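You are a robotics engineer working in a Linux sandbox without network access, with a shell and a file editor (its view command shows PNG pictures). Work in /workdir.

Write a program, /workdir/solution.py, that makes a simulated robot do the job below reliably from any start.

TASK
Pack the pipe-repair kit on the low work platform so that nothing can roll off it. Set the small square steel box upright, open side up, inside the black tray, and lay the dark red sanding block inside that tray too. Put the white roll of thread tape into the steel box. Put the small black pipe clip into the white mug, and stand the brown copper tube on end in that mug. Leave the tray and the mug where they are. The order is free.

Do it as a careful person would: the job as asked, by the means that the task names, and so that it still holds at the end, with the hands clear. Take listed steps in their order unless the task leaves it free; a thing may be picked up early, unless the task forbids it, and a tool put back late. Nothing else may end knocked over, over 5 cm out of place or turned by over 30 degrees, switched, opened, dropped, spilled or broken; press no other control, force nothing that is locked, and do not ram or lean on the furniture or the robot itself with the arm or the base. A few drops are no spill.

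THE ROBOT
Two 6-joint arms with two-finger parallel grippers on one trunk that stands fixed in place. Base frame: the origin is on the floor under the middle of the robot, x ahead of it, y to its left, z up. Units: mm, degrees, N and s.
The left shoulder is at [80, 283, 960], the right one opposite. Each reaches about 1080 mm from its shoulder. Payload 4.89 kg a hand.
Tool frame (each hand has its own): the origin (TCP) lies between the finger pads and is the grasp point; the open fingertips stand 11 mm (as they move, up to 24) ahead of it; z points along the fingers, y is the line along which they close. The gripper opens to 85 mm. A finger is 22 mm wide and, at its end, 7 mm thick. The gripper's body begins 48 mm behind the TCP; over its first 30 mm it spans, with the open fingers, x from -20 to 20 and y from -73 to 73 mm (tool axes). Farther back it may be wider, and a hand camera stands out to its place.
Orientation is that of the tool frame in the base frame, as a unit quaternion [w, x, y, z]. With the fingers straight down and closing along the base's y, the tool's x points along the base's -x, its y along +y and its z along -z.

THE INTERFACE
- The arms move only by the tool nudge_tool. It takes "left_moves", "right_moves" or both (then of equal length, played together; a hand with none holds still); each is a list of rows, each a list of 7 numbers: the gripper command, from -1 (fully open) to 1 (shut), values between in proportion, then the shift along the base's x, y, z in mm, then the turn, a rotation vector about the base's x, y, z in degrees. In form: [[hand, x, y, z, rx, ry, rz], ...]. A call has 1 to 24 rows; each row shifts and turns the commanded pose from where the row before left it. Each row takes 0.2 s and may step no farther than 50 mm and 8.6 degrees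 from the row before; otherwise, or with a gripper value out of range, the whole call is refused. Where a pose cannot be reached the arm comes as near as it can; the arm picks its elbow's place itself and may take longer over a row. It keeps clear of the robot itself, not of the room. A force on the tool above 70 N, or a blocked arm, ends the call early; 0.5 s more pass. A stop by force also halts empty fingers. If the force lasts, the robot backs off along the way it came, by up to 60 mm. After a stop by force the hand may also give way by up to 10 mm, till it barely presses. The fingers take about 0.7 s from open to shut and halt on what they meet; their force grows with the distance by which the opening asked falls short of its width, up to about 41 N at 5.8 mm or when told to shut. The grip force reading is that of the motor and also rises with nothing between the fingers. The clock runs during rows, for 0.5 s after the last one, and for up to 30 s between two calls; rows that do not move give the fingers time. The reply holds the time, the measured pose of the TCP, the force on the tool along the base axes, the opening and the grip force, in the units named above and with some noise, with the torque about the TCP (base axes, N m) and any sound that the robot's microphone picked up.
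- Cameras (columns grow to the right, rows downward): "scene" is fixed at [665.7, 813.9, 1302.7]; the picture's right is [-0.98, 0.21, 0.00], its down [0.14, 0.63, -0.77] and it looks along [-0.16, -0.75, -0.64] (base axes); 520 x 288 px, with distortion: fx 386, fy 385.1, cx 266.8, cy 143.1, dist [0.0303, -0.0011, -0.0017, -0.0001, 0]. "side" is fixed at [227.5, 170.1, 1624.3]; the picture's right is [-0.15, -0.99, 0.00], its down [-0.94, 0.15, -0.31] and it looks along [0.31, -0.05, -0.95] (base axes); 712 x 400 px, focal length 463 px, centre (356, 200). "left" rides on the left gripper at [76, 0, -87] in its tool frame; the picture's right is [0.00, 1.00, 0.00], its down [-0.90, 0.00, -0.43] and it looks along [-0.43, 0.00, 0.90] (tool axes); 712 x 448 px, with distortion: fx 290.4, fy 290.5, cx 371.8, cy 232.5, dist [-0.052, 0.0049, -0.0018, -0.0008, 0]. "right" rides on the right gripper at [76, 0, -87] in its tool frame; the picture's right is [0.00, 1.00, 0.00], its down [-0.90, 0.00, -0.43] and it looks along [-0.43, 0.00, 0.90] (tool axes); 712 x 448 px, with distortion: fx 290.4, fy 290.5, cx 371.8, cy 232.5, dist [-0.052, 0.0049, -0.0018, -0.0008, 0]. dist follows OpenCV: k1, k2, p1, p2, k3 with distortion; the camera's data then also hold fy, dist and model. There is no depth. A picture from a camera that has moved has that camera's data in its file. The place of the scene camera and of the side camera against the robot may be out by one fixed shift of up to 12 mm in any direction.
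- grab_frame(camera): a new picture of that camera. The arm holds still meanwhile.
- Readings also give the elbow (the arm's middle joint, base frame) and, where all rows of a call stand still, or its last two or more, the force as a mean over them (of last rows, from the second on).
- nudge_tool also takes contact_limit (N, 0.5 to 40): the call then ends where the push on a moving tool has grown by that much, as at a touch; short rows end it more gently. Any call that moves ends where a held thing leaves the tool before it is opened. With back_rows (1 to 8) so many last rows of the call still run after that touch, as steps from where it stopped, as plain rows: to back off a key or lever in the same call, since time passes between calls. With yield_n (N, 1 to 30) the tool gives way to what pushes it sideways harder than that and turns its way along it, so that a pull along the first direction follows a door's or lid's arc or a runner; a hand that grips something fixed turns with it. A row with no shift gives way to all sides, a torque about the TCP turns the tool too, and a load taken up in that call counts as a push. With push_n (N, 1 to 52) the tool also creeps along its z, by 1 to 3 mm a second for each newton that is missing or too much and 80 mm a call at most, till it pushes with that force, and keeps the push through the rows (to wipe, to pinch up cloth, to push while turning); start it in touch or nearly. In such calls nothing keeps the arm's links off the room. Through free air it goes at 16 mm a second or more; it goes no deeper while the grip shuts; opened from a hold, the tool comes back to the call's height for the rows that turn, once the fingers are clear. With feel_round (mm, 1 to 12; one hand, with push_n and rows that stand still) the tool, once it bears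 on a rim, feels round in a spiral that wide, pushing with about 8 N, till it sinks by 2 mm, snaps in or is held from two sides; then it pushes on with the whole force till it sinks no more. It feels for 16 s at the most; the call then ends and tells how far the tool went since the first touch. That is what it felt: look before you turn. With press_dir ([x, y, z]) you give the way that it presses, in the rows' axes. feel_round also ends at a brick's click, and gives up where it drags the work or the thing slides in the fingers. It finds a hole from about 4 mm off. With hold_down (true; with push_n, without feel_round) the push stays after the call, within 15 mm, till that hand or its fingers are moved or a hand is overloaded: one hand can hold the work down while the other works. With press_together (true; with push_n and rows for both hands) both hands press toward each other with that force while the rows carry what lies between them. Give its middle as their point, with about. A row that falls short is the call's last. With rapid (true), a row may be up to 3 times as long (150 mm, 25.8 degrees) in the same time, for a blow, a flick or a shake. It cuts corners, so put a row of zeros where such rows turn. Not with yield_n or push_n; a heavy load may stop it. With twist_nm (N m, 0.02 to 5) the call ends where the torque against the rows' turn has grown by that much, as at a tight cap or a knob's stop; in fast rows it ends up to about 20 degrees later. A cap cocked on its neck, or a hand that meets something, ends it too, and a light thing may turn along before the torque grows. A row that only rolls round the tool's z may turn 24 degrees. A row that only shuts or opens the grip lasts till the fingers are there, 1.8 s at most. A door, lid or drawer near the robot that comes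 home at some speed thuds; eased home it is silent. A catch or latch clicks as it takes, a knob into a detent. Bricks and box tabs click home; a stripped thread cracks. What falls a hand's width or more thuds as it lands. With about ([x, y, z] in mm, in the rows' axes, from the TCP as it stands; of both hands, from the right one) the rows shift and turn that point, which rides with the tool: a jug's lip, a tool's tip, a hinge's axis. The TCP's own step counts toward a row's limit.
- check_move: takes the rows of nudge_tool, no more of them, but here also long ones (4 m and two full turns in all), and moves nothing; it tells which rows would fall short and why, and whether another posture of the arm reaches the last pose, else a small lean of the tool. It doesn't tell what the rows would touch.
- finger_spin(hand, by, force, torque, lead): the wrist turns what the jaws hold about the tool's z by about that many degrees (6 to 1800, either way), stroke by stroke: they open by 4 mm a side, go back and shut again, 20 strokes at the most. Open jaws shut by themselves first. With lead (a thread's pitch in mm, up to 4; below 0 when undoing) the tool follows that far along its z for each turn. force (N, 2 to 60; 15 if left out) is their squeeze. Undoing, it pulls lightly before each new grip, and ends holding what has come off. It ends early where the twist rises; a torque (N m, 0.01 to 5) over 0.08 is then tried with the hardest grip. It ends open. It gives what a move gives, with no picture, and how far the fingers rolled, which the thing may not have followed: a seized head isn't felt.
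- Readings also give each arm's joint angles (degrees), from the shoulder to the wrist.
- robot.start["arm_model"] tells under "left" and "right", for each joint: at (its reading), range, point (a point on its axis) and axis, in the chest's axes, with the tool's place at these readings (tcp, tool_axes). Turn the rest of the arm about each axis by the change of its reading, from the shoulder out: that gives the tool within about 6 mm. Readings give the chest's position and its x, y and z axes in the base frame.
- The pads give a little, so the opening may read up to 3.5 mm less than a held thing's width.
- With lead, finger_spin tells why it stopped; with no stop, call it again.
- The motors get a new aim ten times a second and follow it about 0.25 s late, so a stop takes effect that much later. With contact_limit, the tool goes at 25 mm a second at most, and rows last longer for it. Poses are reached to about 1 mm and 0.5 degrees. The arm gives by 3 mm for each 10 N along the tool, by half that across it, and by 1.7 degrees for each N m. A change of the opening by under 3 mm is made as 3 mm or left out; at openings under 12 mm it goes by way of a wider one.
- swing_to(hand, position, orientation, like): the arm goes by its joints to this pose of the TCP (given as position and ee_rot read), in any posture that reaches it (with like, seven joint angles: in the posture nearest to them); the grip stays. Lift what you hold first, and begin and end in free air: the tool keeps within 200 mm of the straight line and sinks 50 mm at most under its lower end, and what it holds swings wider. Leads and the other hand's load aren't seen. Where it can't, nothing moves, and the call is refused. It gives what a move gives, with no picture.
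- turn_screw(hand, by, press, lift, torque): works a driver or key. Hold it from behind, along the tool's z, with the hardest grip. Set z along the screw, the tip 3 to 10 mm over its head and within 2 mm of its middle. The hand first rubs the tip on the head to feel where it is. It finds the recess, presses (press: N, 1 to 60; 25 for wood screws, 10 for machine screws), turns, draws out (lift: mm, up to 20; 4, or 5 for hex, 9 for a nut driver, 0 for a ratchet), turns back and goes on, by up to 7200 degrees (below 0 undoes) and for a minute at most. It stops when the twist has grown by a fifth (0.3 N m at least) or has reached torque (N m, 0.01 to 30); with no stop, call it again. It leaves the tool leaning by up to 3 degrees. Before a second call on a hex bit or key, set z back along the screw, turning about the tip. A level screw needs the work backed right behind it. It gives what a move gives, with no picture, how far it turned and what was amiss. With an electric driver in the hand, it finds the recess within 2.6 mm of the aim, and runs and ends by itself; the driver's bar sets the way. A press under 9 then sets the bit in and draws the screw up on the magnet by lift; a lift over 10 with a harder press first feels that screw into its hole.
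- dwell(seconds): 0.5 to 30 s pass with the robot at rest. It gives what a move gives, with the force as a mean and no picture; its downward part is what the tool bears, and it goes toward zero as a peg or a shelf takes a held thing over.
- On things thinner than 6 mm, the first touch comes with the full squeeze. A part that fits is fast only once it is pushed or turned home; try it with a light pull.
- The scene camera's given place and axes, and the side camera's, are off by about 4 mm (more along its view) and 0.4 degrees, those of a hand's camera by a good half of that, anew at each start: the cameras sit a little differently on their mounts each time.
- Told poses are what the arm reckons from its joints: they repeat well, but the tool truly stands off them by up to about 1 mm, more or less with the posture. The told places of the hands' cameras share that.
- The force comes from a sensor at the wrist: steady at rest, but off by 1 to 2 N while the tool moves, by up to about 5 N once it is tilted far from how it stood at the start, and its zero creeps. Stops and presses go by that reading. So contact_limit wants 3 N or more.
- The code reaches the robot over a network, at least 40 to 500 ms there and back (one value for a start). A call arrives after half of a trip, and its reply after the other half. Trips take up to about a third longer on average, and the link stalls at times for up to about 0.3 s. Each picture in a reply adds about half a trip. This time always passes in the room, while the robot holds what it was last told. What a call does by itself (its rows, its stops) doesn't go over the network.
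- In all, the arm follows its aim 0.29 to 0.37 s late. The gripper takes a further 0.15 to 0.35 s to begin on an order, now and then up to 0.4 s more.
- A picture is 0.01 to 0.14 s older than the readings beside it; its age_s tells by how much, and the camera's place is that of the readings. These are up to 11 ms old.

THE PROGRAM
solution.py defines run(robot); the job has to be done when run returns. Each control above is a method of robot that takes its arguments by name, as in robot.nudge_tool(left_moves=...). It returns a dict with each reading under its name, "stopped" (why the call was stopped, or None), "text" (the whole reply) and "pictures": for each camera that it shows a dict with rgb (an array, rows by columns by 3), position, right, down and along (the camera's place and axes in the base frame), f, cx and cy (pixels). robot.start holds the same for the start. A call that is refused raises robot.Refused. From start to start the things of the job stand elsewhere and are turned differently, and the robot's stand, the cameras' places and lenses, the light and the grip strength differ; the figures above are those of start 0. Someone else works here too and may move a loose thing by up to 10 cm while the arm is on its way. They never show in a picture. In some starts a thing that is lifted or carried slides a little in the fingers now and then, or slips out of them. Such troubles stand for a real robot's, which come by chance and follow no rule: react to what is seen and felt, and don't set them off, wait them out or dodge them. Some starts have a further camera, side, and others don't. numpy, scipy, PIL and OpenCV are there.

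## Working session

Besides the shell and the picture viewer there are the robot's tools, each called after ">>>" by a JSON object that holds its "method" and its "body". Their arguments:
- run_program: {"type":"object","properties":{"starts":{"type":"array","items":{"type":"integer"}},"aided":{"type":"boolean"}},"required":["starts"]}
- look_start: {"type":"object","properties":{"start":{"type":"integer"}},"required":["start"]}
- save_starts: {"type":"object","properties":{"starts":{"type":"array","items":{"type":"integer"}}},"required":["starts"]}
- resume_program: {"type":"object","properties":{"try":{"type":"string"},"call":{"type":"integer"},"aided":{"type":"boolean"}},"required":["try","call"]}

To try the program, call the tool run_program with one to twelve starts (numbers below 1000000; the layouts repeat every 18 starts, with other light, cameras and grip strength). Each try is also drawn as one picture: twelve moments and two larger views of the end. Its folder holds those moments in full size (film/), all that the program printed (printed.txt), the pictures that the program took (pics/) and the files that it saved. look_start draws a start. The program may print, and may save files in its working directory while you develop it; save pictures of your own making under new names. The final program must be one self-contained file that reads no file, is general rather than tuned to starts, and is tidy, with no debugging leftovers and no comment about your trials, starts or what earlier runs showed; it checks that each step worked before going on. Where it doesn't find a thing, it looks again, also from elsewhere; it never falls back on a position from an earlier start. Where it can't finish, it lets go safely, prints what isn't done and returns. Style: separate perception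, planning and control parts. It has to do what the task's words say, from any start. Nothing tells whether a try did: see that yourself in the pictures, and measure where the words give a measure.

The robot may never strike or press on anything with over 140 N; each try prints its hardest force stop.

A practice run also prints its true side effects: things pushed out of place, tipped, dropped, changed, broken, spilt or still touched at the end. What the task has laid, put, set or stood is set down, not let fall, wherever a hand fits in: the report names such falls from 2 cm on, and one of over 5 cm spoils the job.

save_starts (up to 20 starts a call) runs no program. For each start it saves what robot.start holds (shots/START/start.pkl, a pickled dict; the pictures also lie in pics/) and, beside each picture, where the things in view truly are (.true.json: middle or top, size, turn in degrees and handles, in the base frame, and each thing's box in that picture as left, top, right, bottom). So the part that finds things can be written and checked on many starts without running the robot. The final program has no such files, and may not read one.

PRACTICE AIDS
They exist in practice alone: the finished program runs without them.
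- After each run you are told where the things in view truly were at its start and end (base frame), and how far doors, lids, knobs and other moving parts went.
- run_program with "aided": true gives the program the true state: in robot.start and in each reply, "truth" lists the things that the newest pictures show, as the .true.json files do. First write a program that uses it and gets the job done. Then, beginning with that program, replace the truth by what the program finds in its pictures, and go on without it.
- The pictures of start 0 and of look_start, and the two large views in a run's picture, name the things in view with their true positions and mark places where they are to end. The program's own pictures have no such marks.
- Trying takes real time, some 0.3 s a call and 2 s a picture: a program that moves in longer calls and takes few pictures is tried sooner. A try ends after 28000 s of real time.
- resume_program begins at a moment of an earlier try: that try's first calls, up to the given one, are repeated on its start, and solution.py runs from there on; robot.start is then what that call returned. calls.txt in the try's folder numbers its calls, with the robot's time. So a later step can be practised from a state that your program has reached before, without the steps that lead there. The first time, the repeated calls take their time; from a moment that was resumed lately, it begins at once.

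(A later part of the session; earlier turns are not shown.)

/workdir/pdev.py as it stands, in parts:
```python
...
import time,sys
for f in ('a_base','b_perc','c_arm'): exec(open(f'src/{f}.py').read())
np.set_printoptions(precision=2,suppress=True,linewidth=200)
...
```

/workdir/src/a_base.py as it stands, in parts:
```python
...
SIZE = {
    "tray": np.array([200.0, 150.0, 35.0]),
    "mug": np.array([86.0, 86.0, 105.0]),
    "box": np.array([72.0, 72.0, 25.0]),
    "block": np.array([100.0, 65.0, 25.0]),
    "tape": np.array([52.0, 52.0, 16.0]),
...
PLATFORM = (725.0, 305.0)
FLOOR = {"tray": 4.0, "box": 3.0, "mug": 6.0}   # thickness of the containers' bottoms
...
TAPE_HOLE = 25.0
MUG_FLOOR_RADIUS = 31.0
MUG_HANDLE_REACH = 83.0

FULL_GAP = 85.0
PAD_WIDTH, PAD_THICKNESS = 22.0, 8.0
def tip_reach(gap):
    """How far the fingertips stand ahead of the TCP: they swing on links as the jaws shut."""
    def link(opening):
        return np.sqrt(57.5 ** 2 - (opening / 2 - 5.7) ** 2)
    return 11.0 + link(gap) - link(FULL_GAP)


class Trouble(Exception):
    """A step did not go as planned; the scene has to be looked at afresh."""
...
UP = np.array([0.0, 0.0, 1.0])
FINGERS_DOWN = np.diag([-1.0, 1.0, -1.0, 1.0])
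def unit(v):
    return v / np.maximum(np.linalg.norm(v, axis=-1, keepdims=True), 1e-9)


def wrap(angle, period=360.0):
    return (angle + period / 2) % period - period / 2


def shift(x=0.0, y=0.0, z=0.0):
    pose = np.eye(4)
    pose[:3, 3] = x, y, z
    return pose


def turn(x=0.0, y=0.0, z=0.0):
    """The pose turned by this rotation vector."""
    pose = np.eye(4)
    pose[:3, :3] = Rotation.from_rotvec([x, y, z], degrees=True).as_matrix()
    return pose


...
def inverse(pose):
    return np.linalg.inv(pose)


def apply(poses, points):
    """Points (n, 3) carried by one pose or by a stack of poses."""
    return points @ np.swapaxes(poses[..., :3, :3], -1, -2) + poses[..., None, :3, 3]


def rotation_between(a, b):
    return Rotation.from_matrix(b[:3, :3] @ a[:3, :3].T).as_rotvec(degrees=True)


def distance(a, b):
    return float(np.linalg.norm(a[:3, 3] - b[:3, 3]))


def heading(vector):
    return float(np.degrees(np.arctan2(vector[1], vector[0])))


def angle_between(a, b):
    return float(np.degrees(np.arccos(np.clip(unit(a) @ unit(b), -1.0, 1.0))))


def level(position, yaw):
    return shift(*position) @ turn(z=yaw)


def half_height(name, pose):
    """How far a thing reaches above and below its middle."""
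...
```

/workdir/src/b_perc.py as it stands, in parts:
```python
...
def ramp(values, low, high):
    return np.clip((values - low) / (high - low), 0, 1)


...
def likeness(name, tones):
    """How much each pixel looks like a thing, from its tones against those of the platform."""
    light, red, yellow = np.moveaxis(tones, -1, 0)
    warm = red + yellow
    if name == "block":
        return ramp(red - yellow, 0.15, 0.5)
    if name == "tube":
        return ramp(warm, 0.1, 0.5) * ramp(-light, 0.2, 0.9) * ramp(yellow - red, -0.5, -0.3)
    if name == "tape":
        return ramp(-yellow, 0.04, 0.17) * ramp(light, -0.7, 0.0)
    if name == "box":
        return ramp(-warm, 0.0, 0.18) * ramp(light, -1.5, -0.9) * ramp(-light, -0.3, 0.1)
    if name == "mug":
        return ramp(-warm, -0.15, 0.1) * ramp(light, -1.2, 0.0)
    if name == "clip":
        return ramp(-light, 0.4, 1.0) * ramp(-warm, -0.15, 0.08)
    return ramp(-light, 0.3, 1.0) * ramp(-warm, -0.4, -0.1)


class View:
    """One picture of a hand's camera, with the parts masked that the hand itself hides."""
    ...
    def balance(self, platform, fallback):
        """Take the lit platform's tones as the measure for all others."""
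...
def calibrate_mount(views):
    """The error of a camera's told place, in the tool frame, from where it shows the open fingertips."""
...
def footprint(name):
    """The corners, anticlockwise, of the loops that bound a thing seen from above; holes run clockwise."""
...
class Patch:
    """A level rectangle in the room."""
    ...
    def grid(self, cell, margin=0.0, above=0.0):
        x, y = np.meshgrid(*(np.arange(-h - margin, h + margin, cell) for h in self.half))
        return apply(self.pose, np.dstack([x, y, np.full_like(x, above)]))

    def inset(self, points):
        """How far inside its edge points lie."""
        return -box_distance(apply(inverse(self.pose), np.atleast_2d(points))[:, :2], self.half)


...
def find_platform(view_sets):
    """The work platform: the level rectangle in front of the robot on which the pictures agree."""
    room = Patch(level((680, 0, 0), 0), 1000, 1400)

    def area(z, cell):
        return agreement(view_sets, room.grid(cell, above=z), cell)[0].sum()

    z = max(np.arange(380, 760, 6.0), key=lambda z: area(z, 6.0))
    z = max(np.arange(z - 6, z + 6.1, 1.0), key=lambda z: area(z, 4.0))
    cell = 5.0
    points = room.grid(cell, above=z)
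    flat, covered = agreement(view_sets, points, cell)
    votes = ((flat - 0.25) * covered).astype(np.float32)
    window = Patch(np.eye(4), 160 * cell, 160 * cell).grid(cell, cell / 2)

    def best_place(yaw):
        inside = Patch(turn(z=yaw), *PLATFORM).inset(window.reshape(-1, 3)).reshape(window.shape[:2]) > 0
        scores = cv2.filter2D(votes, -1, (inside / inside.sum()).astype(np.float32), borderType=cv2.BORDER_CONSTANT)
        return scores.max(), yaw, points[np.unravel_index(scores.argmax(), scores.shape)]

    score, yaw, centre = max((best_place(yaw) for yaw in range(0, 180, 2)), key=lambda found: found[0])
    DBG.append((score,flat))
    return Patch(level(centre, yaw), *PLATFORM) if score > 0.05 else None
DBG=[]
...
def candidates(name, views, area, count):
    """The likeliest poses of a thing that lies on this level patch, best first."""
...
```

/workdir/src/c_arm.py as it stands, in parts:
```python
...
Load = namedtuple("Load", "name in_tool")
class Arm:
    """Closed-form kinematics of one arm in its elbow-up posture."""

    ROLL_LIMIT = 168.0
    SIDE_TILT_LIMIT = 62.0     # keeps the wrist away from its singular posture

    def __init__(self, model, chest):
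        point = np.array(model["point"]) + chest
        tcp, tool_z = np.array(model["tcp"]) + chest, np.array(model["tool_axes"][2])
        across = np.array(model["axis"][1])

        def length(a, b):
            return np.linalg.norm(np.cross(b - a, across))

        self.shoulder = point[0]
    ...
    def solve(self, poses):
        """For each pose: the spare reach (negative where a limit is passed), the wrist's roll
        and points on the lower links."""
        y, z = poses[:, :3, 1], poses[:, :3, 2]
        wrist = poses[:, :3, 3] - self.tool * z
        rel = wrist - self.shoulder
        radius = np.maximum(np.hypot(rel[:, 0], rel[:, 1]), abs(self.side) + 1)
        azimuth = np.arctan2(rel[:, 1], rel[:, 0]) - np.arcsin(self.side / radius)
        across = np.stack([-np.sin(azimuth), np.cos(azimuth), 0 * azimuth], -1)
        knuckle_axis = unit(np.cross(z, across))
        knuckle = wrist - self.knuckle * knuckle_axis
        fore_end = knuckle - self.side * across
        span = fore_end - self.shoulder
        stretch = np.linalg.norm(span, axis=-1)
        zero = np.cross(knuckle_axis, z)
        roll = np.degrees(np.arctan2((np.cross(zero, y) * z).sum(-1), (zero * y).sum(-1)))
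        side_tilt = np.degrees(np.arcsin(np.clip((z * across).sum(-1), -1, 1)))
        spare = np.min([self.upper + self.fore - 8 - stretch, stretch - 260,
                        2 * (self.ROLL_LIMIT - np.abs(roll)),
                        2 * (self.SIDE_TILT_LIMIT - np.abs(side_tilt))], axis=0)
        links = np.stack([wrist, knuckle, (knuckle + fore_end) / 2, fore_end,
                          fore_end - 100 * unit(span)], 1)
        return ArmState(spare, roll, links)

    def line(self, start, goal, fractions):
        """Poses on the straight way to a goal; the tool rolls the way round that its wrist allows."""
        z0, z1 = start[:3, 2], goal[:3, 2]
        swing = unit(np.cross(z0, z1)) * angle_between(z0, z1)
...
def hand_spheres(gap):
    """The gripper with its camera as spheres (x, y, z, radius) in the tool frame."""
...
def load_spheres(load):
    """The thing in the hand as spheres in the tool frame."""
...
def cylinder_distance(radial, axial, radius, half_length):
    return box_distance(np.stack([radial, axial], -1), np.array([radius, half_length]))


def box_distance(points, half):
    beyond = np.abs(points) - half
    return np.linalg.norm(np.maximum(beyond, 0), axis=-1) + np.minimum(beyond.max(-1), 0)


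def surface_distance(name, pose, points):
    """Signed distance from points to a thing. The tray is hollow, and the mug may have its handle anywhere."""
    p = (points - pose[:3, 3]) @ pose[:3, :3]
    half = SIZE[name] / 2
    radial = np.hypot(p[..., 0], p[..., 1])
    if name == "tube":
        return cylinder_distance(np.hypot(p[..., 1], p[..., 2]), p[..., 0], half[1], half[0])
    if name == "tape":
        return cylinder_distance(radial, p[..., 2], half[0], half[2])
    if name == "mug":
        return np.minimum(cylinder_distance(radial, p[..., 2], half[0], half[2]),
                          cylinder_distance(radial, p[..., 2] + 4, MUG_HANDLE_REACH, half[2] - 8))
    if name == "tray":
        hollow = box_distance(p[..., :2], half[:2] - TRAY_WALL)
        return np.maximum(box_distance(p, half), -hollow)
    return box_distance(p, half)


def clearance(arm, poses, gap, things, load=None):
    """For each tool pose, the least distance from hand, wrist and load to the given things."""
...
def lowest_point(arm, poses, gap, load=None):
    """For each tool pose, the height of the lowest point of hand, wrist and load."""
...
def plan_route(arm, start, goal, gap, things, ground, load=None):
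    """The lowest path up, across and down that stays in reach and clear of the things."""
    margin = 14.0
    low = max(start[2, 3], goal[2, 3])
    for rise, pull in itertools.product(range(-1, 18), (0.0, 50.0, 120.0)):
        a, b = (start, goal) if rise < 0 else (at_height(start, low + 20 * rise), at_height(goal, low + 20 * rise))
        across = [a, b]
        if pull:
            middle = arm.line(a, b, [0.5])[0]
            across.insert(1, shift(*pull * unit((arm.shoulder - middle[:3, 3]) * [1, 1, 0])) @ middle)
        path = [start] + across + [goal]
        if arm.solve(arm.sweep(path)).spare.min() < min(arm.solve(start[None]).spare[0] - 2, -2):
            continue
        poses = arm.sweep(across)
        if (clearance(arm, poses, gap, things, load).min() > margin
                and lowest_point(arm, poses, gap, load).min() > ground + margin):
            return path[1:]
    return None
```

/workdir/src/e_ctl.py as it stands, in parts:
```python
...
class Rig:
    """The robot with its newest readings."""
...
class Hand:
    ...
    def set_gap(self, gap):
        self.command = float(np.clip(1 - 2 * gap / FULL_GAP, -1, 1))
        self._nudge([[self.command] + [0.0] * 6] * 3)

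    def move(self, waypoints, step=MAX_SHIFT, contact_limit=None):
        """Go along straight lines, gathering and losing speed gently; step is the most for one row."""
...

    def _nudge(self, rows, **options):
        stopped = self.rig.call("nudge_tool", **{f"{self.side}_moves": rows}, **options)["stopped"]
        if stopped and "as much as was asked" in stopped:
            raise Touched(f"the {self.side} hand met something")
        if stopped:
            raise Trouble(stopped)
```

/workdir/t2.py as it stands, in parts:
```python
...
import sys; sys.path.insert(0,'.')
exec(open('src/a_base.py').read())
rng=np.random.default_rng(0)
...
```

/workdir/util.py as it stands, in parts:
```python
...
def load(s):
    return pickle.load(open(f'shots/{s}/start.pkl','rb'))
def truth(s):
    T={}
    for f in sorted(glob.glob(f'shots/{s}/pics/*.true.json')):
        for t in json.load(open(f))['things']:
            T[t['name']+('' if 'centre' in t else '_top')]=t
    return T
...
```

```bash
cd /workdir; python - <<'E'
s=open('src/b_perc.py').read()
s=s.replace('return ramp(-light, 0.4, 1.0) * ramp(-warm, -0.15, 0.08)','return ramp(-light, 0.35, 1.1) * ramp(-warm, -0.32, -0.05)')
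s=s.replace('    DBG.append((score,flat))\n','').replace('DBG=[]\n','')
open('src/b_perc.py','w').write(s)
s=open('src/c_arm.py').read()
s=s.replace('''        spare = np.min([self.upper + self.fore - 8 - stretch, stretch - 260,
                        2 * (self.ROLL_LIMIT - np.abs(roll)),
                        2 * (self.SIDE_TILT_LIMIT - np.abs(side_tilt))], axis=0)
        links = np.stack([wrist, knuckle, (knuckle + fore_end) / 2, fore_end,
                          fore_end - 100 * unit(span)], 1)
''','''        links = np.stack([wrist, knuckle, (knuckle + fore_end) / 2, fore_end,
                          fore_end - 100 * unit(span)], 1)
        spare = np.min([self.upper + self.fore - 8 - stretch, stretch - 260,
                        links[:, :4, 0].min(1) - self.TRUNK_FRONT,
                        2 * (self.ROLL_LIMIT - np.abs(roll)),
                        2 * (self.SIDE_TILT_LIMIT - np.abs(side_tilt))], axis=0)
''')
s=s.replace('''singular posture
''','''singular posture
    TRUNK_FRONT = 240.0        # the wrist stays ahead of this, clear of the trunk
''')
s=s.replace('''The tray is hollow, and the mug may have its handle anywhere."""''','''Tray and mug are hollow, and the mug may have its handle anywhere."""''')
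s=s.replace('''        return np.minimum(cylinder_distance(radial, p[..., 2], half[0], half[2]),
                          cylinder_distance(radial, p[..., 2] + 4, MUG_HANDLE_REACH, half[2] - 8))
''','''        solid = np.minimum(cylinder_distance(radial, p[..., 2], half[0], half[2]),
                           cylinder_distance(radial, p[..., 2] + 4, MUG_HANDLE_REACH, half[2] - 8))
        hollow = np.interp(p[..., 2], (-half[2], half[2]), MUG_BORE) - radial
        return np.where(hollow > 0, np.hypot(hollow, np.maximum(p[..., 2] - half[2], 0)), solid)
''')
s=s.replace('''    margin = 14.0
''','''    margin = 12.0
''')
open('src/c_arm.py','w').write(s)
s=open('src/a_base.py').read()
s=s.replace('MUG_FLOOR_RADIUS = 31.0','MUG_BORE = (31.0, 39.5)                          # inner radius at the floor and at the rim')
s+='''

def top_of(name, pose):
    return pose[2, 3] + half_height(name, pose)


def floor_of(container, pose):
    return pose[2, 3] - SIZE[container][2] / 2 + FLOOR[container]
'''
open('src/a_base.py','w').write(s)
E
cat > src/d_plan.py <<'E'
# ======================================================================================
# Planning: where to look from, how to take a thing and where to set it down
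# ======================================================================================

Grasp = namedtuple("Grasp", "in_thing width opening cost")      # in_thing: the tool's pose in the thing's frame
Placement = namedtuple("Placement", "tool hover away cost")
Plan = namedtuple("Plan", "hand name destination grasp placement cost")

LIFT = 50.0             # how far above a grasp the hand comes in and leaves
LEAST_ROOM = 2.0        # between the hand and anything that it is not to touch
LEAST_SPARE = 3.0
RELEASE = {"box": 8.0, "block": 6.0, "tape": 8.0, "clip": 4.0, "tube": 24.0}    # how far the jaws open to let go
VIEWING = {"tray": (290.0, 110.0), "tube": (260.0, 110.0), "mug": (160.0, 44.0), "clip": (160.0, 70.0)}


def shortfall(value, wanted):
    return np.maximum(wanted - value, 0.0)


def plan_views(arm, name, target, like, things, ground, load=None):
    """Two tool poses, side by side, that show a target point from above, turned as little as may be from like."""
    height, baseline = VIEWING.get(name, (190.0, 80.0))
    middles, costs = [], []
    for yaw, lean, ahead, extra in itertools.product(range(0, 360, 15), (0, -15, -30, 15), (0.2, 0.4), (0, 45, 100)):
        depth = height + extra
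        middle = level(target, yaw) @ turn(y=lean) @ FINGERS_DOWN @ shift(ahead * depth - CAMERA[0], 0, -CAMERA[2] - depth)
        middles.append(middle)
        costs.append(0.3 * abs(lean) + 30 * ahead + 0.2 * extra + 0.08 * np.linalg.norm(rotation_between(middle, like)))
    pairs = np.array(middles)[:, None] @ np.array([shift(y=-baseline / 2), shift(y=baseline / 2)])
    poses = pairs.reshape(-1, 4, 4)
    good = ((arm.solve(poses).spare > LEAST_SPARE) & (lowest_point(arm, poses, FULL_GAP, load) > ground + 15)
            & (clearance(arm, poses, FULL_GAP, things, load) > 20)).reshape(-1, 2).all(1)
    if not good.any():
        return None
    return sorted(pairs[good][np.argmin(np.array(costs)[good])], key=lambda pose: distance(pose, like))


def grasp_shapes(name):
    """Ways to hold a thing: the tool's pose in its frame, the width between the pads, and a cost."""
    half = SIZE[name] / 2

    def tool(yaw, along, above_bottom, lean, width, flip=0):
        height = above_bottom - half[2] + PAD_WIDTH / 2 * abs(np.sin(np.radians(lean)))
        return (turn(z=yaw) @ shift(along, 0, height) @ turn(y=lean) @ FINGERS_DOWN
                @ turn(z=flip) @ shift(z=-tip_reach(width)))

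    if name == "tube":      # the fingers slant towards the end that is to be the foot
        for yaw, along, slant, flip in itertools.product((0, 180), (15, 30, 50), (0, 12, 25, 35, 45), (0, 180)):
            yield tool(yaw, -along, 4.0, -slant, SIZE[name][1], flip), SIZE[name][1], 0.2 * along + 0.05 * abs(slant - 25)
        return
    yaws = {"block": (0, 180), "tape": range(0, 360, 15)}.get(name, (0, 90, 180, 270))
    alongs = {"block": (0, -14, 14, -28, 28), "box": (0, -14, 14)}.get(name, (0,))
    for yaw, along, lean in itertools.product(yaws, alongs, (0, -10, 10, -20, 20, -30, 30)):
        width = SIZE[name][0 if yaw % 180 else 1]
        slant = PAD_WIDTH / 2 * abs(np.sin(np.radians(lean)))
        above_bottom = {"tape": max(7.5 - slant, 3.0), "clip": 3.5}.get(name, 6.0)
        yield tool(yaw, along, above_bottom, lean, width), width, 0.3 * abs(along) + 0.35 * abs(lean)


def plan_grasps(arm, name, things, ground):
    """The grasps of a thing that are in reach and clear of the others, best first."""
    others = {other: pose for other, pose in things.items() if other != name}
    shapes = list(grasp_shapes(name))
    grasps = []
    for width, margin in itertools.product({shape[1] for shape in shapes}, (7.0, 3.5)):
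        in_thing, _, costs = map(np.array, zip(*(shape for shape in shapes if shape[1] == width)))
        opening = min(width + 2 * margin, FULL_GAP)
        tools = things[name] @ in_thing
        state = arm.solve(tools)
        spare = np.minimum(state.spare, arm.solve(shift(z=LIFT) @ tools).spare)
        room = np.minimum(clearance(arm, tools, opening, others), clearance(arm, tools, width, others))
        good = ((spare > LEAST_SPARE) & (room > LEAST_ROOM) & (lowest_point(arm, tools, width) > ground + LEAST_ROOM)
                & (clearance(arm, tools, opening, {name: things[name]}) > LEAST_ROOM))
        costs = costs + (7.0 - margin) * 1.5 + 1.5 * shortfall(room, 10) + 0.2 * shortfall(spare, 25) + 0.02 * np.abs(state.roll)
        grasps += [Grasp(pose, width, opening, cost) for pose, cost in zip(in_thing[good], costs[good])]
    return sorted(grasps, key=lambda grasp: grasp.cost)


def load_of(name, grasp):
    """The thing as it will sit in the hand. A tube's x axis is made to point to its foot, away from the fingers."""
    in_tool = inverse(grasp.in_thing)
    if name == "tube" and in_tool[:3, 3] @ in_tool[:3, 0] < 0:
        in_tool = in_tool @ turn(z=180)
    return Load(name, in_tool)


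def free_poses(name, poses, things, room):
    """Which of these poses of a thing keep that much room to all other things."""
    spheres = load_spheres(Load(name, np.eye(4)))
    least = np.full(len(poses), 999.0)
    for other, pose in things.items():
        if other != name:
            least = np.minimum(least, (surface_distance(other, pose, apply(poses, spheres[:, :3])) - spheres[:, 3]).min(1))
    return least > room


def tray_places(load, things):
    """The box goes to one end of the tray, by choice that near the tape; the block lies across the other end."""
    name, tray = load.name, things["tray"]
    z = FLOOR["tray"] + (SIZE[name][2] - SIZE["tray"][2]) / 2
    alongs, yaws = ((50,), (0, 90, 180, 270)) if name == "box" else ((34, 39, 44, 50), (90, 270))
    options = list(itertools.product((-1, 1), alongs, (0, -10, 10), yaws))
    poses = np.array([tray @ level((end * along, across, z), yaw) for end, along, across, yaw in options])
    nearness = np.linalg.norm(poses[:, :3, 3] - things.get("tape", tray)[:3, 3], axis=1)
    nearness = (nearness - nearness.mean()) * (0.06 if name == "box" else -0.06)
    costs = nearness - nearness.min() + [0.1 * abs(across) for _, _, across, _ in options]
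    free = free_poses(name, poses, things, 5.0)
    return poses[free] @ inverse(load.in_tool), costs[free]


def box_places(load, things, gap):
    """The tape goes down the middle of the box, between its lugs, till the fingertips are just above the rim."""
    box = things["box"]
    z = floor_of("box", box) + SIZE["tape"][2] / 2
    tools = np.array([level((*box[:2, 3], z), yaw) for yaw in range(0, 360, 15)]) @ inverse(load.in_tool)
    tips = apply(tools[0], hand_spheres(gap)[:, :3])[:, 2].min()
    return shift(z=shortfall(tips, top_of("box", box) + 1.5)) @ tools, np.zeros(len(tools))


def clip_places(load, things):
    """The clip goes as deep into the mug as the fingers do, and to one side, to leave the tube room to stand."""
    rim = np.r_[things["mug"][:2, 3], top_of("mug", things["mug"])]
    tools, costs = [], []
    for yaw, lean, depth in itertools.product(range(0, 360, 20), (-18, 18), range(14, 50, 3)):
        tool = level(rim, yaw) @ shift(-np.sign(lean) * 13.0, 0, -depth) @ turn(y=lean) @ FINGERS_DOWN
        tools.append(tool @ shift(*-load.in_tool[:3, 3]))
        costs.append(1.5 * (50 - depth))
    return np.array(tools), np.array(costs)


def tube_places(load, things):
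    """The tube stands upright on the mug's floor, on the side away from the clip."""
    mug = things["mug"]
    aside = (mug - things["clip"])[:2, 3] if is_packed("clip", things) else np.zeros(2)
    middle = np.r_[mug[:2, 3] + 13.0 * unit(aside), floor_of("mug", mug) + SIZE["tube"][0] / 2]
    poses = np.array([level(middle, yaw) @ turn(y=90) for yaw in range(0, 360, 10)])
    return poses @ inverse(load.in_tool), np.zeros(len(poses))


def platform_places(load, things, platform):
    """Free places on the platform, by choice near its middle."""
    name = load.name
    points = platform.grid(30.0, -45.0, SIZE[name][2] / 2).reshape(-1, 3)
    poses = np.array([level(point, yaw) for point in points for yaw in range(0, 360, 30)])
    ends = apply(poses, np.array([[-0.3, 0, 0], [0.3, 0, 0]]) * SIZE[name])
    good = platform.inset(ends.reshape(-1, 3)).reshape(-1, 2).min(1) > 30
    poses = poses[good & free_poses(name, poses, things, 16.0)]
    costs = 0.05 * np.linalg.norm(poses[:, :3, 3] - platform.pose[:3, 3], axis=1) + 8 * ~free_poses(name, poses, things, 28.0)
    return poses @ inverse(load.in_tool), costs


def plan_placements(arm, load, width, destination, scene, start):
    """The ways to set the held thing down at a destination, best first; start is where the tool comes from."""
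    name, things = load.name, scene.others(load.name)
    if destination == "platform":
        tools, costs = platform_places(load, things, scene.platform)
    elif destination == "tray":
        tools, costs = tray_places(load, things)
    elif destination == "box":
        tools, costs = box_places(load, things, width)
        del things["box"]
    else:
        tools, costs = (clip_places if name == "clip" else tube_places)(load, things)
    if not len(tools):
        return []
    away = np.tile(UP, (len(tools), 1))
    entry = away * LIFT
    if destination == "mug" and name == "clip":
        away = -tools[:, :3, 2]
        entry = away * 65.0
    elif destination == "mug":
        away = (tools @ load.in_tool)[:, :3, 2]
        entry = entry / LIFT * (SIZE["mug"][2] + 12.0)
    hovers = tools.copy()
    hovers[:, :3, 3] += entry
    state = arm.solve(tools)
    spare = np.minimum(state.spare, arm.solve(hovers).spare)
    near = spare > LEAST_SPARE
    if not near.any():
        return []
    tools, hovers, away, costs, spare, roll = (v[near] for v in (tools, hovers, away, costs, spare, state.roll))
    room = np.minimum(clearance(arm, tools, width + RELEASE[name], things), clearance(arm, tools, width, things))
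    good = (room > LEAST_ROOM) & (lowest_point(arm, tools, width) > scene.platform.z + LEAST_ROOM)
    travel = np.linalg.norm(hovers[:, :3, 3] - start[:3, 3], axis=1)
    swing = np.degrees(np.arccos(np.clip(hovers[:, :3, 2] @ start[:3, 2], -1, 1)))
    costs = (costs + (0.0 if name == "clip" else 1.0) * shortfall(room, 10) + 0.2 * shortfall(spare, 25) + 0.01 * travel
             + 0.03 * swing + 0.03 * np.abs(roll - arm.solve(start[None]).roll[0]))
    return sorted(map(Placement, tools[good], hovers[good], away[good], costs[good]), key=lambda placement: placement.cost)


def plan_transfer(hands, name, destination, scene):
    """The best hand, grasp and placement to bring a thing to a destination, or None."""
    plans = []
    for hand in hands:
        found = 0
        for grasp in plan_grasps(hand.arm, name, scene.things, scene.platform.z):
            start = scene.things[name] @ grasp.in_thing
            placements = plan_placements(hand.arm, load_of(name, grasp), grasp.width, destination, scene, start)
            if placements:
                plans.append(Plan(hand, name, destination, grasp, placements[0], grasp.cost + placements[0].cost))
                found += 1
            if found == 8:
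                break
    return min(plans, key=lambda plan: plan.cost, default=None)


def is_packed(name, things):
    """Whether a thing is where the task wants it."""
    container = DESTINATION[name]
    if name not in things or container not in things:
        return False
    pose, holder = things[name], things[container]
    local = inverse(holder) @ pose
    if name == "tube":
        foot = min(apply(local, np.array([[-0.5, 0, 0], [0.5, 0, 0]]) * SIZE[name]), key=lambda end: end[2])
        return abs(pose[2, 0]) > 0.8 and np.hypot(*foot[:2]) < MUG_BORE[0] and foot[2] < 0
    if name == "clip":
        return np.hypot(*local[:2, 3]) < MUG_BORE[0] and local[2, 3] < SIZE["mug"][2] / 2
    corners = apply(local, np.concatenate(footprint(name)))
    inside = box_distance(corners[:, :2], SIZE[container][:2] / 2).max() < 0
    return inside and top_of(name, pose) < floor_of(container, holder) + SIZE[name][2] + 5


E
python - <<'E'
s=open('/workdir/src/a_base.py').read()
s=s.replace('FULL_GAP = 85.0','''DESTINATION = {"box": "tray", "block": "tray", "tape": "box", "clip": "mug", "tube": "mug"}
COMES_AFTER = {"tape": ["box"], "tube": ["clip"]}

CAMERA = np.array([76.0, 0.0, -87.0])            # a hand camera's place in the tool frame
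FULL_GAP = 85.0''')
open('/workdir/src/a_base.py','w').write(s)
s=open('/workdir/pdev.py').read()
s=s.replace("('a_base','b_perc','c_arm')","('a_base','b_perc','c_arm','d_plan')")
open('/workdir/pdev.py','w').write(s)
E
cat > t16.py <<'E'
from pdev import *
from multiprocessing import Pool
NAMES={'steel back box':'box','abrasive block':'block','thread tape roll':'tape','20 mm black clip':'clip','tarnished copper pipe':'tube','patterned mug':'mug','paperwork tray':'tray'}
class Sc:
    def others(s,n): return {k:v for k,v in s.things.items() if k!=n}
class H: pass
def layout(s):
    T=truth(s); d=load(s); sc=Sc(); sc.things={}
    for k,n in NAMES.items():
        if k in T: sc.things[n]=level((*T[k]['centre'][:2],569+SIZE[n][2]/2),T[k]['yaw'])
    sc.things['mug']=level((*T['site mug_top']['top'][:2],569+52.5),0)
    sc.things['tray']=level((*T['tray_top']['top'][:2],569+17.5),T['tray_top']['yaw'])
    sc.platform=Patch(level((650,40,569),-60),*PLATFORM)
    hands=[]
    for sd in('left','right'):
        h=H(); h.side=sd; h.arm=Arm(d['arm_model'][sd],np.array(d['chest position'])); hands.append(h)
    return sc,hands
def job(s):
    sc,hands=layout(s); line=f'{s:2}'; t=time.time()
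    todo=list(DESTINATION)
    while todo:
        ready=[n for n in todo if not any(b in todo for b in COMES_AFTER.get(n,[]))]
        plans=[p for p in (plan_transfer(hands,n,DESTINATION[n],sc) for n in ready) if p]
        if not plans: line+=f' STUCK {todo}'; break
        p=min(plans,key=lambda p:p.grasp.cost+(100 if p.name=='tube' else 0))
        g=sc.things[p.name]@p.grasp.in_thing; ld=load_of(p.name,p.grasp)
        room=clearance(p.hand.arm,g[None],p.grasp.opening,sc.others(p.name))[0]
        line+=f' | {p.name} {p.hand.side[0]} c{p.grasp.cost:.0f}+{p.placement.cost:.0f} room{min(room,99):.0f} lean{angle_between(g[:3,2],-UP):.0f}'
        if p.name=='tube': line+=f' cam{"U" if p.placement.tool[2,0]>0 else "D"} roll {p.hand.arm.solve(np.array([g,p.placement.tool])).roll.round()}'
        sc.things[p.name]=p.placement.tool@ld.in_tool
        if p.name=='clip': line+=f' d{674-sc.things["clip"][2,3]:.0f}'; sc.things['clip']=level((*sc.things['clip'][:2,3],581),0)
        if p.name=='tape': sc.things['tape'][2,3]=584
        todo.remove(p.name)
    return line+f' t{time.time()-t:.0f}'
if __name__=='__main__':
  with Pool(2) as p: print('\n'.join(p.map(job,range(18))))
E
export OMP_NUM_THREADS=1; time python t16.py
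```

```text
 0 | box r c0+2 room22 lean0 | tape r c0+2 room49 lean0 | clip l c1+32 room13 lean0 d32 | block r c2+5 room86 lean0 | tube r c6+9 room99 lean45 camU roll [-85. -86.] t5
 1 | clip r c0+34 room15 lean0 d32 | box r c0+3 room27 lean0 | tape r c0+3 room28 lean0 | block l c1+8 room68 lean0 | tube l c3+8 room99 lean25 camU roll [16. 16.] t3
 2 | box l c0+2 room40 lean0 | tape r c0+4 room26 lean0 | clip r c3+33 room71 lean0 d32 | block r c4+8 room12 lean10 | tube l c3+8 room99 lean25 camU roll [6. 7.] t5
 3 | box l c0+3 room41 lean0 | tape r c0+3 room19 lean0 | block r c1+8 room56 lean0 | clip r c8+30 room61 lean20 d35 | tube l c3+9 room99 lean25 camU roll [15. 16.] t3
 4 | box l c0+2 room25 lean0 | tape l c0+1 room17 lean0 | clip r c0+33 room25 lean0 d32 | block r c13+9 room33 lean10 | tube r c5+9 room99 lean35 camU roll [54. 56.] t5
 5 | block r c0+6 room45 lean0 | box r c0+3 room15 lean0 | tape r c0+3 room77 lean0 | clip r c0+33 room99 lean0 d32 | tube r c4+10 room99 lean45 camU roll [ -18. -102.] t5
 6 | clip r c0+34 room66 lean0 d32 | box r c0+3 room91 lean0 | tape r c0+3 room28 lean0 | block r c1+7 room42 lean0 | tube l c3+8 room99 lean25 camU roll [12. 11.] t3
 7 | clip r c0+32 room32 lean0 d32 | box r c0+4 room20 lean0 | tape r c0+4 room34 lean0 | block r c2+7 room8 lean0 | tube l c3+8 room96 lean25 camU roll [15. 15.] t3
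 8 | block r c1+6 room69 lean0 | box r c1+8 room59 lean0 | tape r c0+2 room22 lean0 | clip r c1+34 room61 lean0 d32 | tube r c4+10 room99 lean25 camD roll [-72. -33.] t5
 9 | box l c0+2 room43 lean0 | tape l c0+3 room32 lean0 | block l c1+6 room43 lean0 | clip r c8+28 room44 lean20 d35 | tube r c5+10 room99 lean45 camU roll [-27. -85.] t4
10 | clip r c0+33 room14 lean0 d32 | block l c0+5 room34 lean0 | box r c0+7 room32 lean0 | tape r c0+4 room46 lean0 | tube l c3+8 room99 lean25 camU roll [15. 16.] t3
11 | block l c0+5 room50 lean0 | box r c1+2 room9 lean0 | tape r c0+2 room48 lean0 | clip r c11+25 room19 lean30 d38 | tube r c4+9 room99 lean45 camU roll [-16. -88.] t2
12 | box l c0+3 room49 lean0 | tape l c0+3 room16 lean0 | clip r c1+34 room71 lean0 d32 | block r c1+7 room21 lean0 | tube r c5+9 room99 lean45 camU roll [-36. -70.] t3
13 | box l c0+2 room40 lean0 | tape l c0+3 room24 lean0 | block l c1+8 room61 lean0 | clip r c7+30 room36 lean20 d35 | tube l c3+9 room99 lean25 camU roll [5. 3.] t3
14 | clip r c0+34 room11 lean0 d32 | box r c0+3 room26 lean0 | tape r c0+4 room39 lean0 | block r c6+8 room7 lean0 | tube l c4+9 room76 lean35 camU roll [7. 7.] t2
15 | clip r c0+33 room23 lean0 d32 | box l c0+4 room99 lean0 | tape l c0+4 room55 lean0 | block r c0+7 room48 lean0 | tube l c3+9 room99 lean25 camU roll [23. 25.] t2
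16 | box l c0+5 room48 lean0 | tape r c0+4 room58 lean0 | clip l c0+32 room47 lean0 d32 | block l c1+5 room59 lean0 | tube l c3+8 room99 lean25 camU roll [4. 5.] t3
17 | block r c0+4 room17 lean0 | box l c0+2 room44 lean0 | tape l c0+3 room49 lean0 | clip r c1+34 room99 lean0 d32 | tube l c3+9 room99 lean25 camU roll [16. 15.] t4
real	0m33.731s
user	1m0.257s
sys	0m3.316s
```

```bash
cd /workdir; cat >> src/b_perc.py <<'E'

# ======================================================================================
# Perception: what is known of the scene
# ======================================================================================

LEAST_LOOK = {"tray": 0.6, "mug": 0.5, "box": 0.5, "block": 1.2, "tape": 0.75, "clip": 0.9, "tube": 0.9}
LEAST_MATCH = {"tray": 0.2, "mug": 0.3, "box": 0.12, "block": 0.25, "tape": 0.25, "clip": 0.04, "tube": 0.15}
YAW_DOUBT = {"tray": 1.5, "mug": 0.0, "box": 4.0, "block": 4.0, "tape": 0.0, "clip": 10.0, "tube": 1.5}


def convincing(name, match):
    return match.seen > 0.2 and match.score * match.fill > LEAST_MATCH[name]


class Scene:
    """The platform and the poses of the things, as last seen."""

    def __init__(self):
        self.platform = None
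        self.things = {}

    def others(self, name):
        return {other: pose for other, pose in self.things.items() if other != name}

    def around(self, name, reach):
        """The patch of platform round a thing."""
        return Patch(level((*self.things[name][:2, 3], self.platform.z), 0), 2 * reach, 2 * reach)

    def support(self, name, point):
        """The height of what a thing would lie on at this point."""
        floors = [floor_of(holder, pose) for holder, pose in self.others(name).items() if holder in ("tray", "box")
                  and box_distance(apply(inverse(pose), point[None])[0, :2], SIZE[holder][:2] / 2) < 0]
        return max(floors, default=self.platform.z) if name not in ("tray", "mug") else self.platform.z

    def find(self, name, views, area):
        """Search an area for a thing and note its pose; tells whether it is there."""
        for pose, look in candidates(name, views, area, 4):
            pose[2, 3] = self.support(name, pose[:3, 3]) + SIZE[name][2] / 2
            if look > LEAST_LOOK[name] and self.platform.inset(pose[:3, 3])[0] > -15:
                match = fit(name, pose, views, (3, 3, 3, 0, 0, YAW_DOUBT[name]), hidden_by=self.others(name))
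                note("look", name, look)
                if convincing(name, match):
                    self.things[name] = match.pose
                    return True
        return False

    def track(self, name, views, z_doubt=0.0):
        """Refine a thing's pose; tells whether it is still about where it was."""
        doubt = (3, 3, z_doubt, 0, 0, YAW_DOUBT[name] / 2)
        match = fit(name, self.things[name], views, doubt, hidden_by=self.others(name))
        if not convincing(name, match) or distance(match.pose, self.things[name]) > 9:
            return False
        self.things[name] = match.pose
        return True

    def find_standing_tube(self, views):
        """Look for the tube in the mug, upright or leaning on the rim."""
        mug = self.things["mug"]
        floor = np.r_[mug[:2, 3], floor_of("mug", mug)]
        leans = [turn(z=yaw) @ shift(x=-16) @ turn(y=22) for yaw in range(0, 360, 30)]
        starts = [shift(*floor) @ lean @ shift(z=SIZE["tube"][0] / 2) @ turn(y=90) for lean in [np.eye(4)] + leans]
        matches = []
        for start in starts:
            matches.append(fit("tube", start, views, (9, 9, 5, 4, 4, 0), hidden_by=self.others("tube")))
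            if matches[-1].score * matches[-1].fill > 2 * LEAST_MATCH["tube"]:
                break
        best = max(matches, key=lambda match: match.score * match.fill)
        if convincing("tube", best):
            self.things["tube"] = best.pose
        return convincing("tube", best)


def measure_load(view):
    """Where the held thing sits now: between the pads it can only slide and turn in their plane."""
    name, in_tool = view.load
    tilt_doubt = 3.0 if name == "tube" else 6.0
    match = fit(name, view.tool @ in_tool, [view], (4, 0.3, 3, 0.3, tilt_doubt, 0.3), axes=view.tool)
    return Load(name, inverse(view.tool) @ match.pose) if convincing(name, match) else None


E
python - <<'E'
s=open('/workdir/src/d_plan.py').read()
s=s.replace('def plan_grasps(arm, name, things, ground):','def plan_grasps(arm, name, things):')
s=s.replace('''    shapes = list(grasp_shapes(name))
''','''    ground = things[name][2, 3] - half_height(name, things[name])
    shapes = list(grasp_shapes(name))
''')
s=s.replace('plan_grasps(hand.arm, name, scene.things, scene.platform.z)','plan_grasps(hand.arm, name, scene.things)')
open('/workdir/src/d_plan.py','w').write(s)
s=open('/workdir/src/e_ctl.py').read()
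s=s.replace('''in the tool frame

''','''in the tool frame
        self.white = None           # the platform's tones as this camera last saw them

''')
s=s.replace('''    def _nudge(self''','''    def feel_to(self, goal, creep=8.0):
        """Go straight to a goal, the last stretch slowly, and stop at a touch; tells how far short that was."""
        length = distance(self.pose, goal)
        try:
            if length > creep + 2:
                self.move(self.arm.line(self.pose, goal, [1 - creep / length]), step=5.0, contact_limit=5.0)
            self.move([goal], step=1.5, contact_limit=3.5)
        except Touched:
            return max(distance(self.pose, goal), 0.01)
        return 0.0

    def _nudge(self''')
open('/workdir/src/e_ctl.py','w').write(s)
E
cat > src/f_job.py <<'E'
# ======================================================================================
# The job
# ======================================================================================

PARK = {"left": (600, 620, 980), "right": (560, -560, 980)}
LOOKOUTS = {"left": [(720, 300, 960), (620, 150, 960), (480, 300, 960)],
            "right": [(560, -60, 960), (800, -130, 940), (660, -280, 960)]}
MOST_STEPS = 30


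class Packer:
    """Looks, chooses the next thing to move, moves it and checks the outcome, till the kit is packed."""

    def __init__(self, robot):
        self.hands = Rig(robot).hands
        self.scene = Scene()
        self.stale = True

    # ---- moving about ----

    def go(self, hand, goal):
        if self.scene.platform is None:
            return hand.move([goal])
        things = self.scene.others(hand.load and hand.load.name)
        path = plan_route(hand.arm, hand.pose, goal, hand.gap, things, self.headroom, hand.load)
        if path is None:
            raise Trouble(f"there is no way for the {hand.side} hand")
        hand.move(path)

    @property
    def headroom(self):
        """The height above which no loose thing is met, wherever it may have been put."""
        return self.scene.platform.z + SIZE["tube"][2]

    def park(self, hand):
        goal = shift(*PARK[hand.side]) @ FINGERS_DOWN
        if distance(hand.pose, goal) > 20:
            self.go(hand, goal)

    def travel(self, hand, goal):
        for other in self.hands:
            if other is not hand:
                self.park(other)
        self.go(hand, goal)

    # ---- looking ----

    def look(self, hand):
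        view = hand.look()
        if self.scene.platform:
            hand.white = view.balance(self.scene.platform, hand.white)
        return view

    def look_at(self, hand, name, like):
        """Two pictures of a thing from near by."""
        pose = self.scene.things[name]
        target = np.r_[pose[:2, 3], top_of(name, pose)]
        things = self.scene.others(hand.load and hand.load.name)
        poses = plan_views(hand.arm, name, target, like, things, self.headroom, hand.load)
        if poses is None:
            raise Trouble(f"the {hand.side} hand cannot look at the {name}")
        views = []
        for pose in sorted(poses, key=lambda pose: distance(pose, hand.pose)):
            self.travel(hand, pose)
            views.append(self.look(hand))
        return views

    def inspect(self, hand, name, like):
        """Find a thing anew from near by, and with it its neighbours."""
        views = self.look_at(hand, name, like)
        before = self.scene.things[name]
        if not self.scene.find(name, views, self.scene.around(name, 115.0)):
            raise Trouble(f"the {name} is not where it was")
        if distance(before, self.scene.things[name]) > 30:
            print(f"The {name} has moved.")
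            views = self.look_at(hand, name, like)
            if not self.scene.find(name, views, self.scene.around(name, 40.0)):
                raise Trouble(f"the {name} is not where it seemed to be")
        return views

    def survey(self):
        """Look over the whole workplace with both hands and find everything."""
        view_sets = []
        for hand in self.hands:
            hand.set_gap(FULL_GAP)
            views = []
            for position in LOOKOUTS[hand.side]:
                self.travel(hand, shift(*position) @ FINGERS_DOWN)
                views.append(hand.look())
            if hand.white is None:
                hand.mount = calibrate_mount(views)
                for view in views:
                    view.eye += view.tool[:3, :3] @ hand.mount
            view_sets.append(views)
        self.scene.platform = find_platform(view_sets) or self.scene.platform
        if self.scene.platform is None:
            raise Trouble("the platform is not in sight")
        for hand, views in zip(self.hands, view_sets):
            for view in views:
                hand.white = view.balance(self.scene.platform, hand.white)
        in_mug = {name: self.scene.things[name] for name in ("clip", "tube") if is_packed(name, self.scene.things)}
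        self.scene.things = dict(in_mug)
        for name in ("mug", "tray", "block", "box", "tape", "tube", "clip"):
            if name not in in_mug and not self.scene.find(name, sum(view_sets, []), self.scene.platform):
                print(f"The {name} is not in sight.")
        self.stale = False

    # ---- handling ----

    def pick(self, plan):
        """Take a thing, making sure at the last moment that it is still there."""
        hand, name = plan.hand, plan.name
        for _ in range(4):
            self.inspect(hand, name, self.scene.things[name] @ plan.grasp.in_thing)
            plan = plan_transfer([hand], name, plan.destination, self.scene)
            if plan is None:
                raise Trouble(f"the {hand.side} hand cannot take the {name} where it is now")
            self.travel(hand, shift(z=LIFT) @ self.scene.things[name] @ plan.grasp.in_thing)
            if self.scene.track(name, [self.look(hand)]):
                break
        else:
            raise Trouble(f"the {name} cannot be made out")
        tool = self.scene.things[name] @ plan.grasp.in_thing
        above = shift(z=LIFT) @ tool
        hand.set_gap(plan.grasp.opening)
        hand.move([above])
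        if hand.feel_to(tool) > 2.5:
            hand.move([above], step=10.0)
            raise Trouble(f"the fingers met something on the way to the {name}")
        in_tool = load_of(name, plan.grasp).in_tool
        hand.set_gap(0.0)
        if abs(hand.gap - plan.grasp.width) > 4.5:
            hand.set_gap(max(plan.grasp.opening, min(hand.gap + 6, FULL_GAP)))
            hand.move([above], step=10.0)
            raise Trouble(f"the fingers did not close on the {name}")
        hand.load = Load(name, in_tool)
        hand.move([above], step=10.0)
        self.check_load(hand, self.look(hand))

    def check_load(self, hand, view):
        if hand.gap < 10:
            raise Trouble(f"the {hand.load.name} has slipped out")
        hand.load = measure_load(view) or hand.load

    def put(self, hand, destination):
        """Set the held thing down, aiming anew whenever it has slid or the container has shifted."""
        name = hand.load.name
        for _ in range(6):
            placement = self.aim(hand, destination)
            self.travel(hand, placement.hover)
            views = [self.look(hand)]
            self.check_load(hand, views[0])
            if destination != "platform" and not self.scene.track(destination, views):
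                self.inspect(hand, destination, hand.pose)
                continue
            placement = self.aim(hand, destination)
            if distance(hand.pose, placement.hover) > 15 or np.linalg.norm(rotation_between(hand.pose, placement.hover)) > 8:
                continue
            if destination == "box":
                hand.move([shift(z=15.0) @ placement.tool], step=10.0)
                views.append(self.look(hand))
                self.check_load(hand, views[1])
                self.scene.track(destination, views, 1.0)
                placement = self.aim(hand, destination)
                hand.move([shift(z=13.0) @ placement.tool], step=10.0)
            else:
                hand.move([placement.hover], step=10.0)
            short = hand.feel_to(shift(z=STAND_OFF[name]) @ placement.tool)
            note("short", name, short)
            if short < EARLY_TOUCH[name]:
                return self.let_go(hand, placement)
            hand.move([placement.hover], step=10.0)
        raise Trouble(f"the {name} does not go into its place")

    def aim(self, hand, destination):
        placements = plan_placements(hand.arm, hand.load, hand.gap, destination, self.scene, hand.pose)
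        if not placements:
            raise Trouble(f"the {hand.side} hand cannot bring the {hand.load.name} to the {destination}")
        return placements[0]

    def let_go(self, hand, placement):
        name, in_tool = hand.load
        self.scene.things[name] = hand.pose @ in_tool
        hand.load = None
        hand.set_gap(min(hand.gap + RELEASE[name], FULL_GAP))
        hand.move([shift(*placement.away * 60.0) @ hand.pose], step=10.0)
        hand.set_gap(FULL_GAP)

    def transfer(self, plan):
        hand, name, destination = plan.hand, plan.name, plan.destination
        if destination != "platform":
            self.inspect(hand, destination, plan.placement.tool)
        self.pick(plan)
        self.put(hand, destination)
        self.confirm(hand, name, destination)

    def confirm(self, hand, name, destination):
        """See where a thing has come to rest."""
        if destination != "mug":
            self.inspect(hand, name, hand.pose)
        elif name == "clip":
            self.inspect(hand, "mug", hand.pose)
            self.scene.things[name][2, 3] = floor_of("mug", self.scene.things["mug"]) + 6
        else:
            self.scene.find_standing_tube([self.look(hand)])
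        note("packed", name, is_packed(name, self.scene.things))

    # ---- the order of work ----

    def unpacked(self):
        return [name for name in DESTINATION if not is_packed(name, self.scene.things)]

    def choose(self):
        """The next transfer: the one with most room for the fingers, and the tall tube last."""
        todo = [name for name in self.unpacked() if name in self.scene.things and DESTINATION[name] in self.scene.things]
        ready = [name for name in todo if not set(COMES_AFTER.get(name, [])) & set(todo)]
        plans = [plan_transfer(self.hands, name, DESTINATION[name], self.scene) for name in ready]
        return min(filter(None, plans), key=lambda plan: (plan.name == "tube", plan.grasp.cost), default=None)

    def recover(self):
        for hand in self.hands:
            if hand.load and hand.gap < 10:
                hand.load = None
            if hand.load:
                self.put(hand, "platform")
        self.stale = True

    def work(self):
        for _ in range(MOST_STEPS):
            try:
                if self.stale:
                    self.survey()
                plan = self.choose()
                if plan is None:
                    break
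                note("plan", plan.name, (plan.hand.side, round(plan.cost)))
                self.transfer(plan)
            except Trouble as trouble:
                print(f"Trouble: {trouble}.")
                self.recover()
        for hand in self.hands:
            self.park(hand)
        print("Not done:", self.unpacked())


STAND_OFF = {"box": 1.0, "block": 1.0, "tape": 0.0, "clip": 0.0, "tube": -5.0}
EARLY_TOUCH = {"box": 5.0, "block": 5.0, "tape": 2.5, "clip": 12.0, "tube": 24.0}


def run(robot):
    Packer(robot).work()
E
cat > src/z_dev.py <<'E'


# ---- development wrapper ----
import pickle, time, traceback
NAMES={'steel back box':'box','abrasive block':'block','thread tape roll':'tape','20 mm black clip':'clip','tarnished copper pipe':'tube','patterned mug':'mug','paperwork tray':'tray'}
SYM={'tray':180,'block':180,'box':90,'tube':180,'clip':360,'tape':1e-6,'mug':1e-6}
TR={}; RAW={}; SHOTS=[]; CLOCK=[0]; PK=[]
np.set_printoptions(precision=1,suppress=True,linewidth=200)
def note(*a): print(f'  [{CLOCK[0]:.0f}s #{len(SHOTS)-1}]',*[round(x,2) if isinstance(x,float) else x for x in a])
def _upd(rep):
    if 'clock' in rep: CLOCK[0]=rep['clock']
    for t in rep.get('truth') or []:
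        RAW[t['name']+('' if 'centre' in t else '_top')]=t
        if 'centre' in t and t['name'] in NAMES:
            n=NAMES[t['name']]; c=np.array(t['centre'],float)
            if n=='mug': c[:2]-=17.7*np.array([np.cos(np.radians(t['yaw'])),np.sin(np.radians(t['yaw']))])
            TR[n]=(level(c,t['yaw']),t['tilt'])
_call=Rig.call
def call2(self,tool,**a):
    rep=_call(self,tool,**a); _upd(rep)
    if rep.get('stopped'): note('STOP',rep['stopped'][:160],[rep.get(s+'_ft_force') for s in('left','right')])
    return rep
Rig.call=call2
_init=View.__init__
def init2(self,picture,tool,gap,mount,load=None):
    _init(self,picture,tool,gap,mount,load); self.id=len(SHOTS)
    pic={k:v for k,v in picture.items() if k!='rgb'}; pic['png']=cv2.imencode('.png',picture['rgb'])[1]
    sc=PK[0].scene; f=__import__('sys')._getframe(2); tag=[]
    while f and f.f_code.co_name!='work': tag.append(f.f_code.co_name); f=f.f_back
    SHOTS.append(dict(pic=pic,tool=tool,gap=gap,load=load and tuple(load),mount=mount,side=__import__('sys')._getframe(1).f_locals['self'].side,tag='<'.join(tag),
        truth={k:v[0] for k,v in TR.items()},tilt={k:v[1] for k,v in TR.items()},raw=dict(RAW),things={k:v.copy() for k,v in sc.things.items()},platform=sc.platform and sc.platform.pose))
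View.__init__=init2
_fit=fit
def fit(name,pose,views,spread,axes=np.eye(4),hidden_by=None):
    m=_fit(name,pose,views,spread,axes,hidden_by); s=''
    if name in TR:
        t,tilt=TR[name]; s=f'err {m.pose[:3,3]-t[:3,3]} yaw {wrap(heading(m.pose[:3,0])-heading(t[:3,0]),SYM[name]):.0f} truetilt {tilt}'
    tl=angle_between(m.pose[:3,2],UP) if name!='tube' else np.degrees(np.arcsin(abs(m.pose[2,0])))
    note('fit',__import__('sys')._getframe(1).f_code.co_name,name,f'{len(views)}v s{m.score:.2f} f{m.fill:.2f} seen{m.seen:.2f} at {m.pose[:3,3]} moved {(m.pose-pose)[:3,3]} tilt {tl:.0f}',s)
    return m
_pinit=Packer.__init__
def pinit(self,robot): _pinit(self,robot); PK.append(self)
Packer.__init__=pinit
_run=run
def run(robot):
    _upd(robot.start)
    try: _run(robot)
    except Exception: print(traceback.format_exc())
    pickle.dump(SHOTS,open('shots.pkl','wb'))
E
cat > build.sh <<'E'
#!/bin/sh
cd /workdir/src
if [ "$1" = final ]; then cat a_base.py b_perc.py c_arm.py d_plan.py e_ctl.py f_job.py | grep -v '^ *note(' > ../solution.py
else cat a_base.py b_perc.py c_arm.py d_plan.py e_ctl.py f_job.py z_dev.py > ../solution.py; fi
python -m py_compile ../solution.py
E
chmod +x build.sh; ./build.sh; wc -l solution.py
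```

```text
1477 solution.py
```

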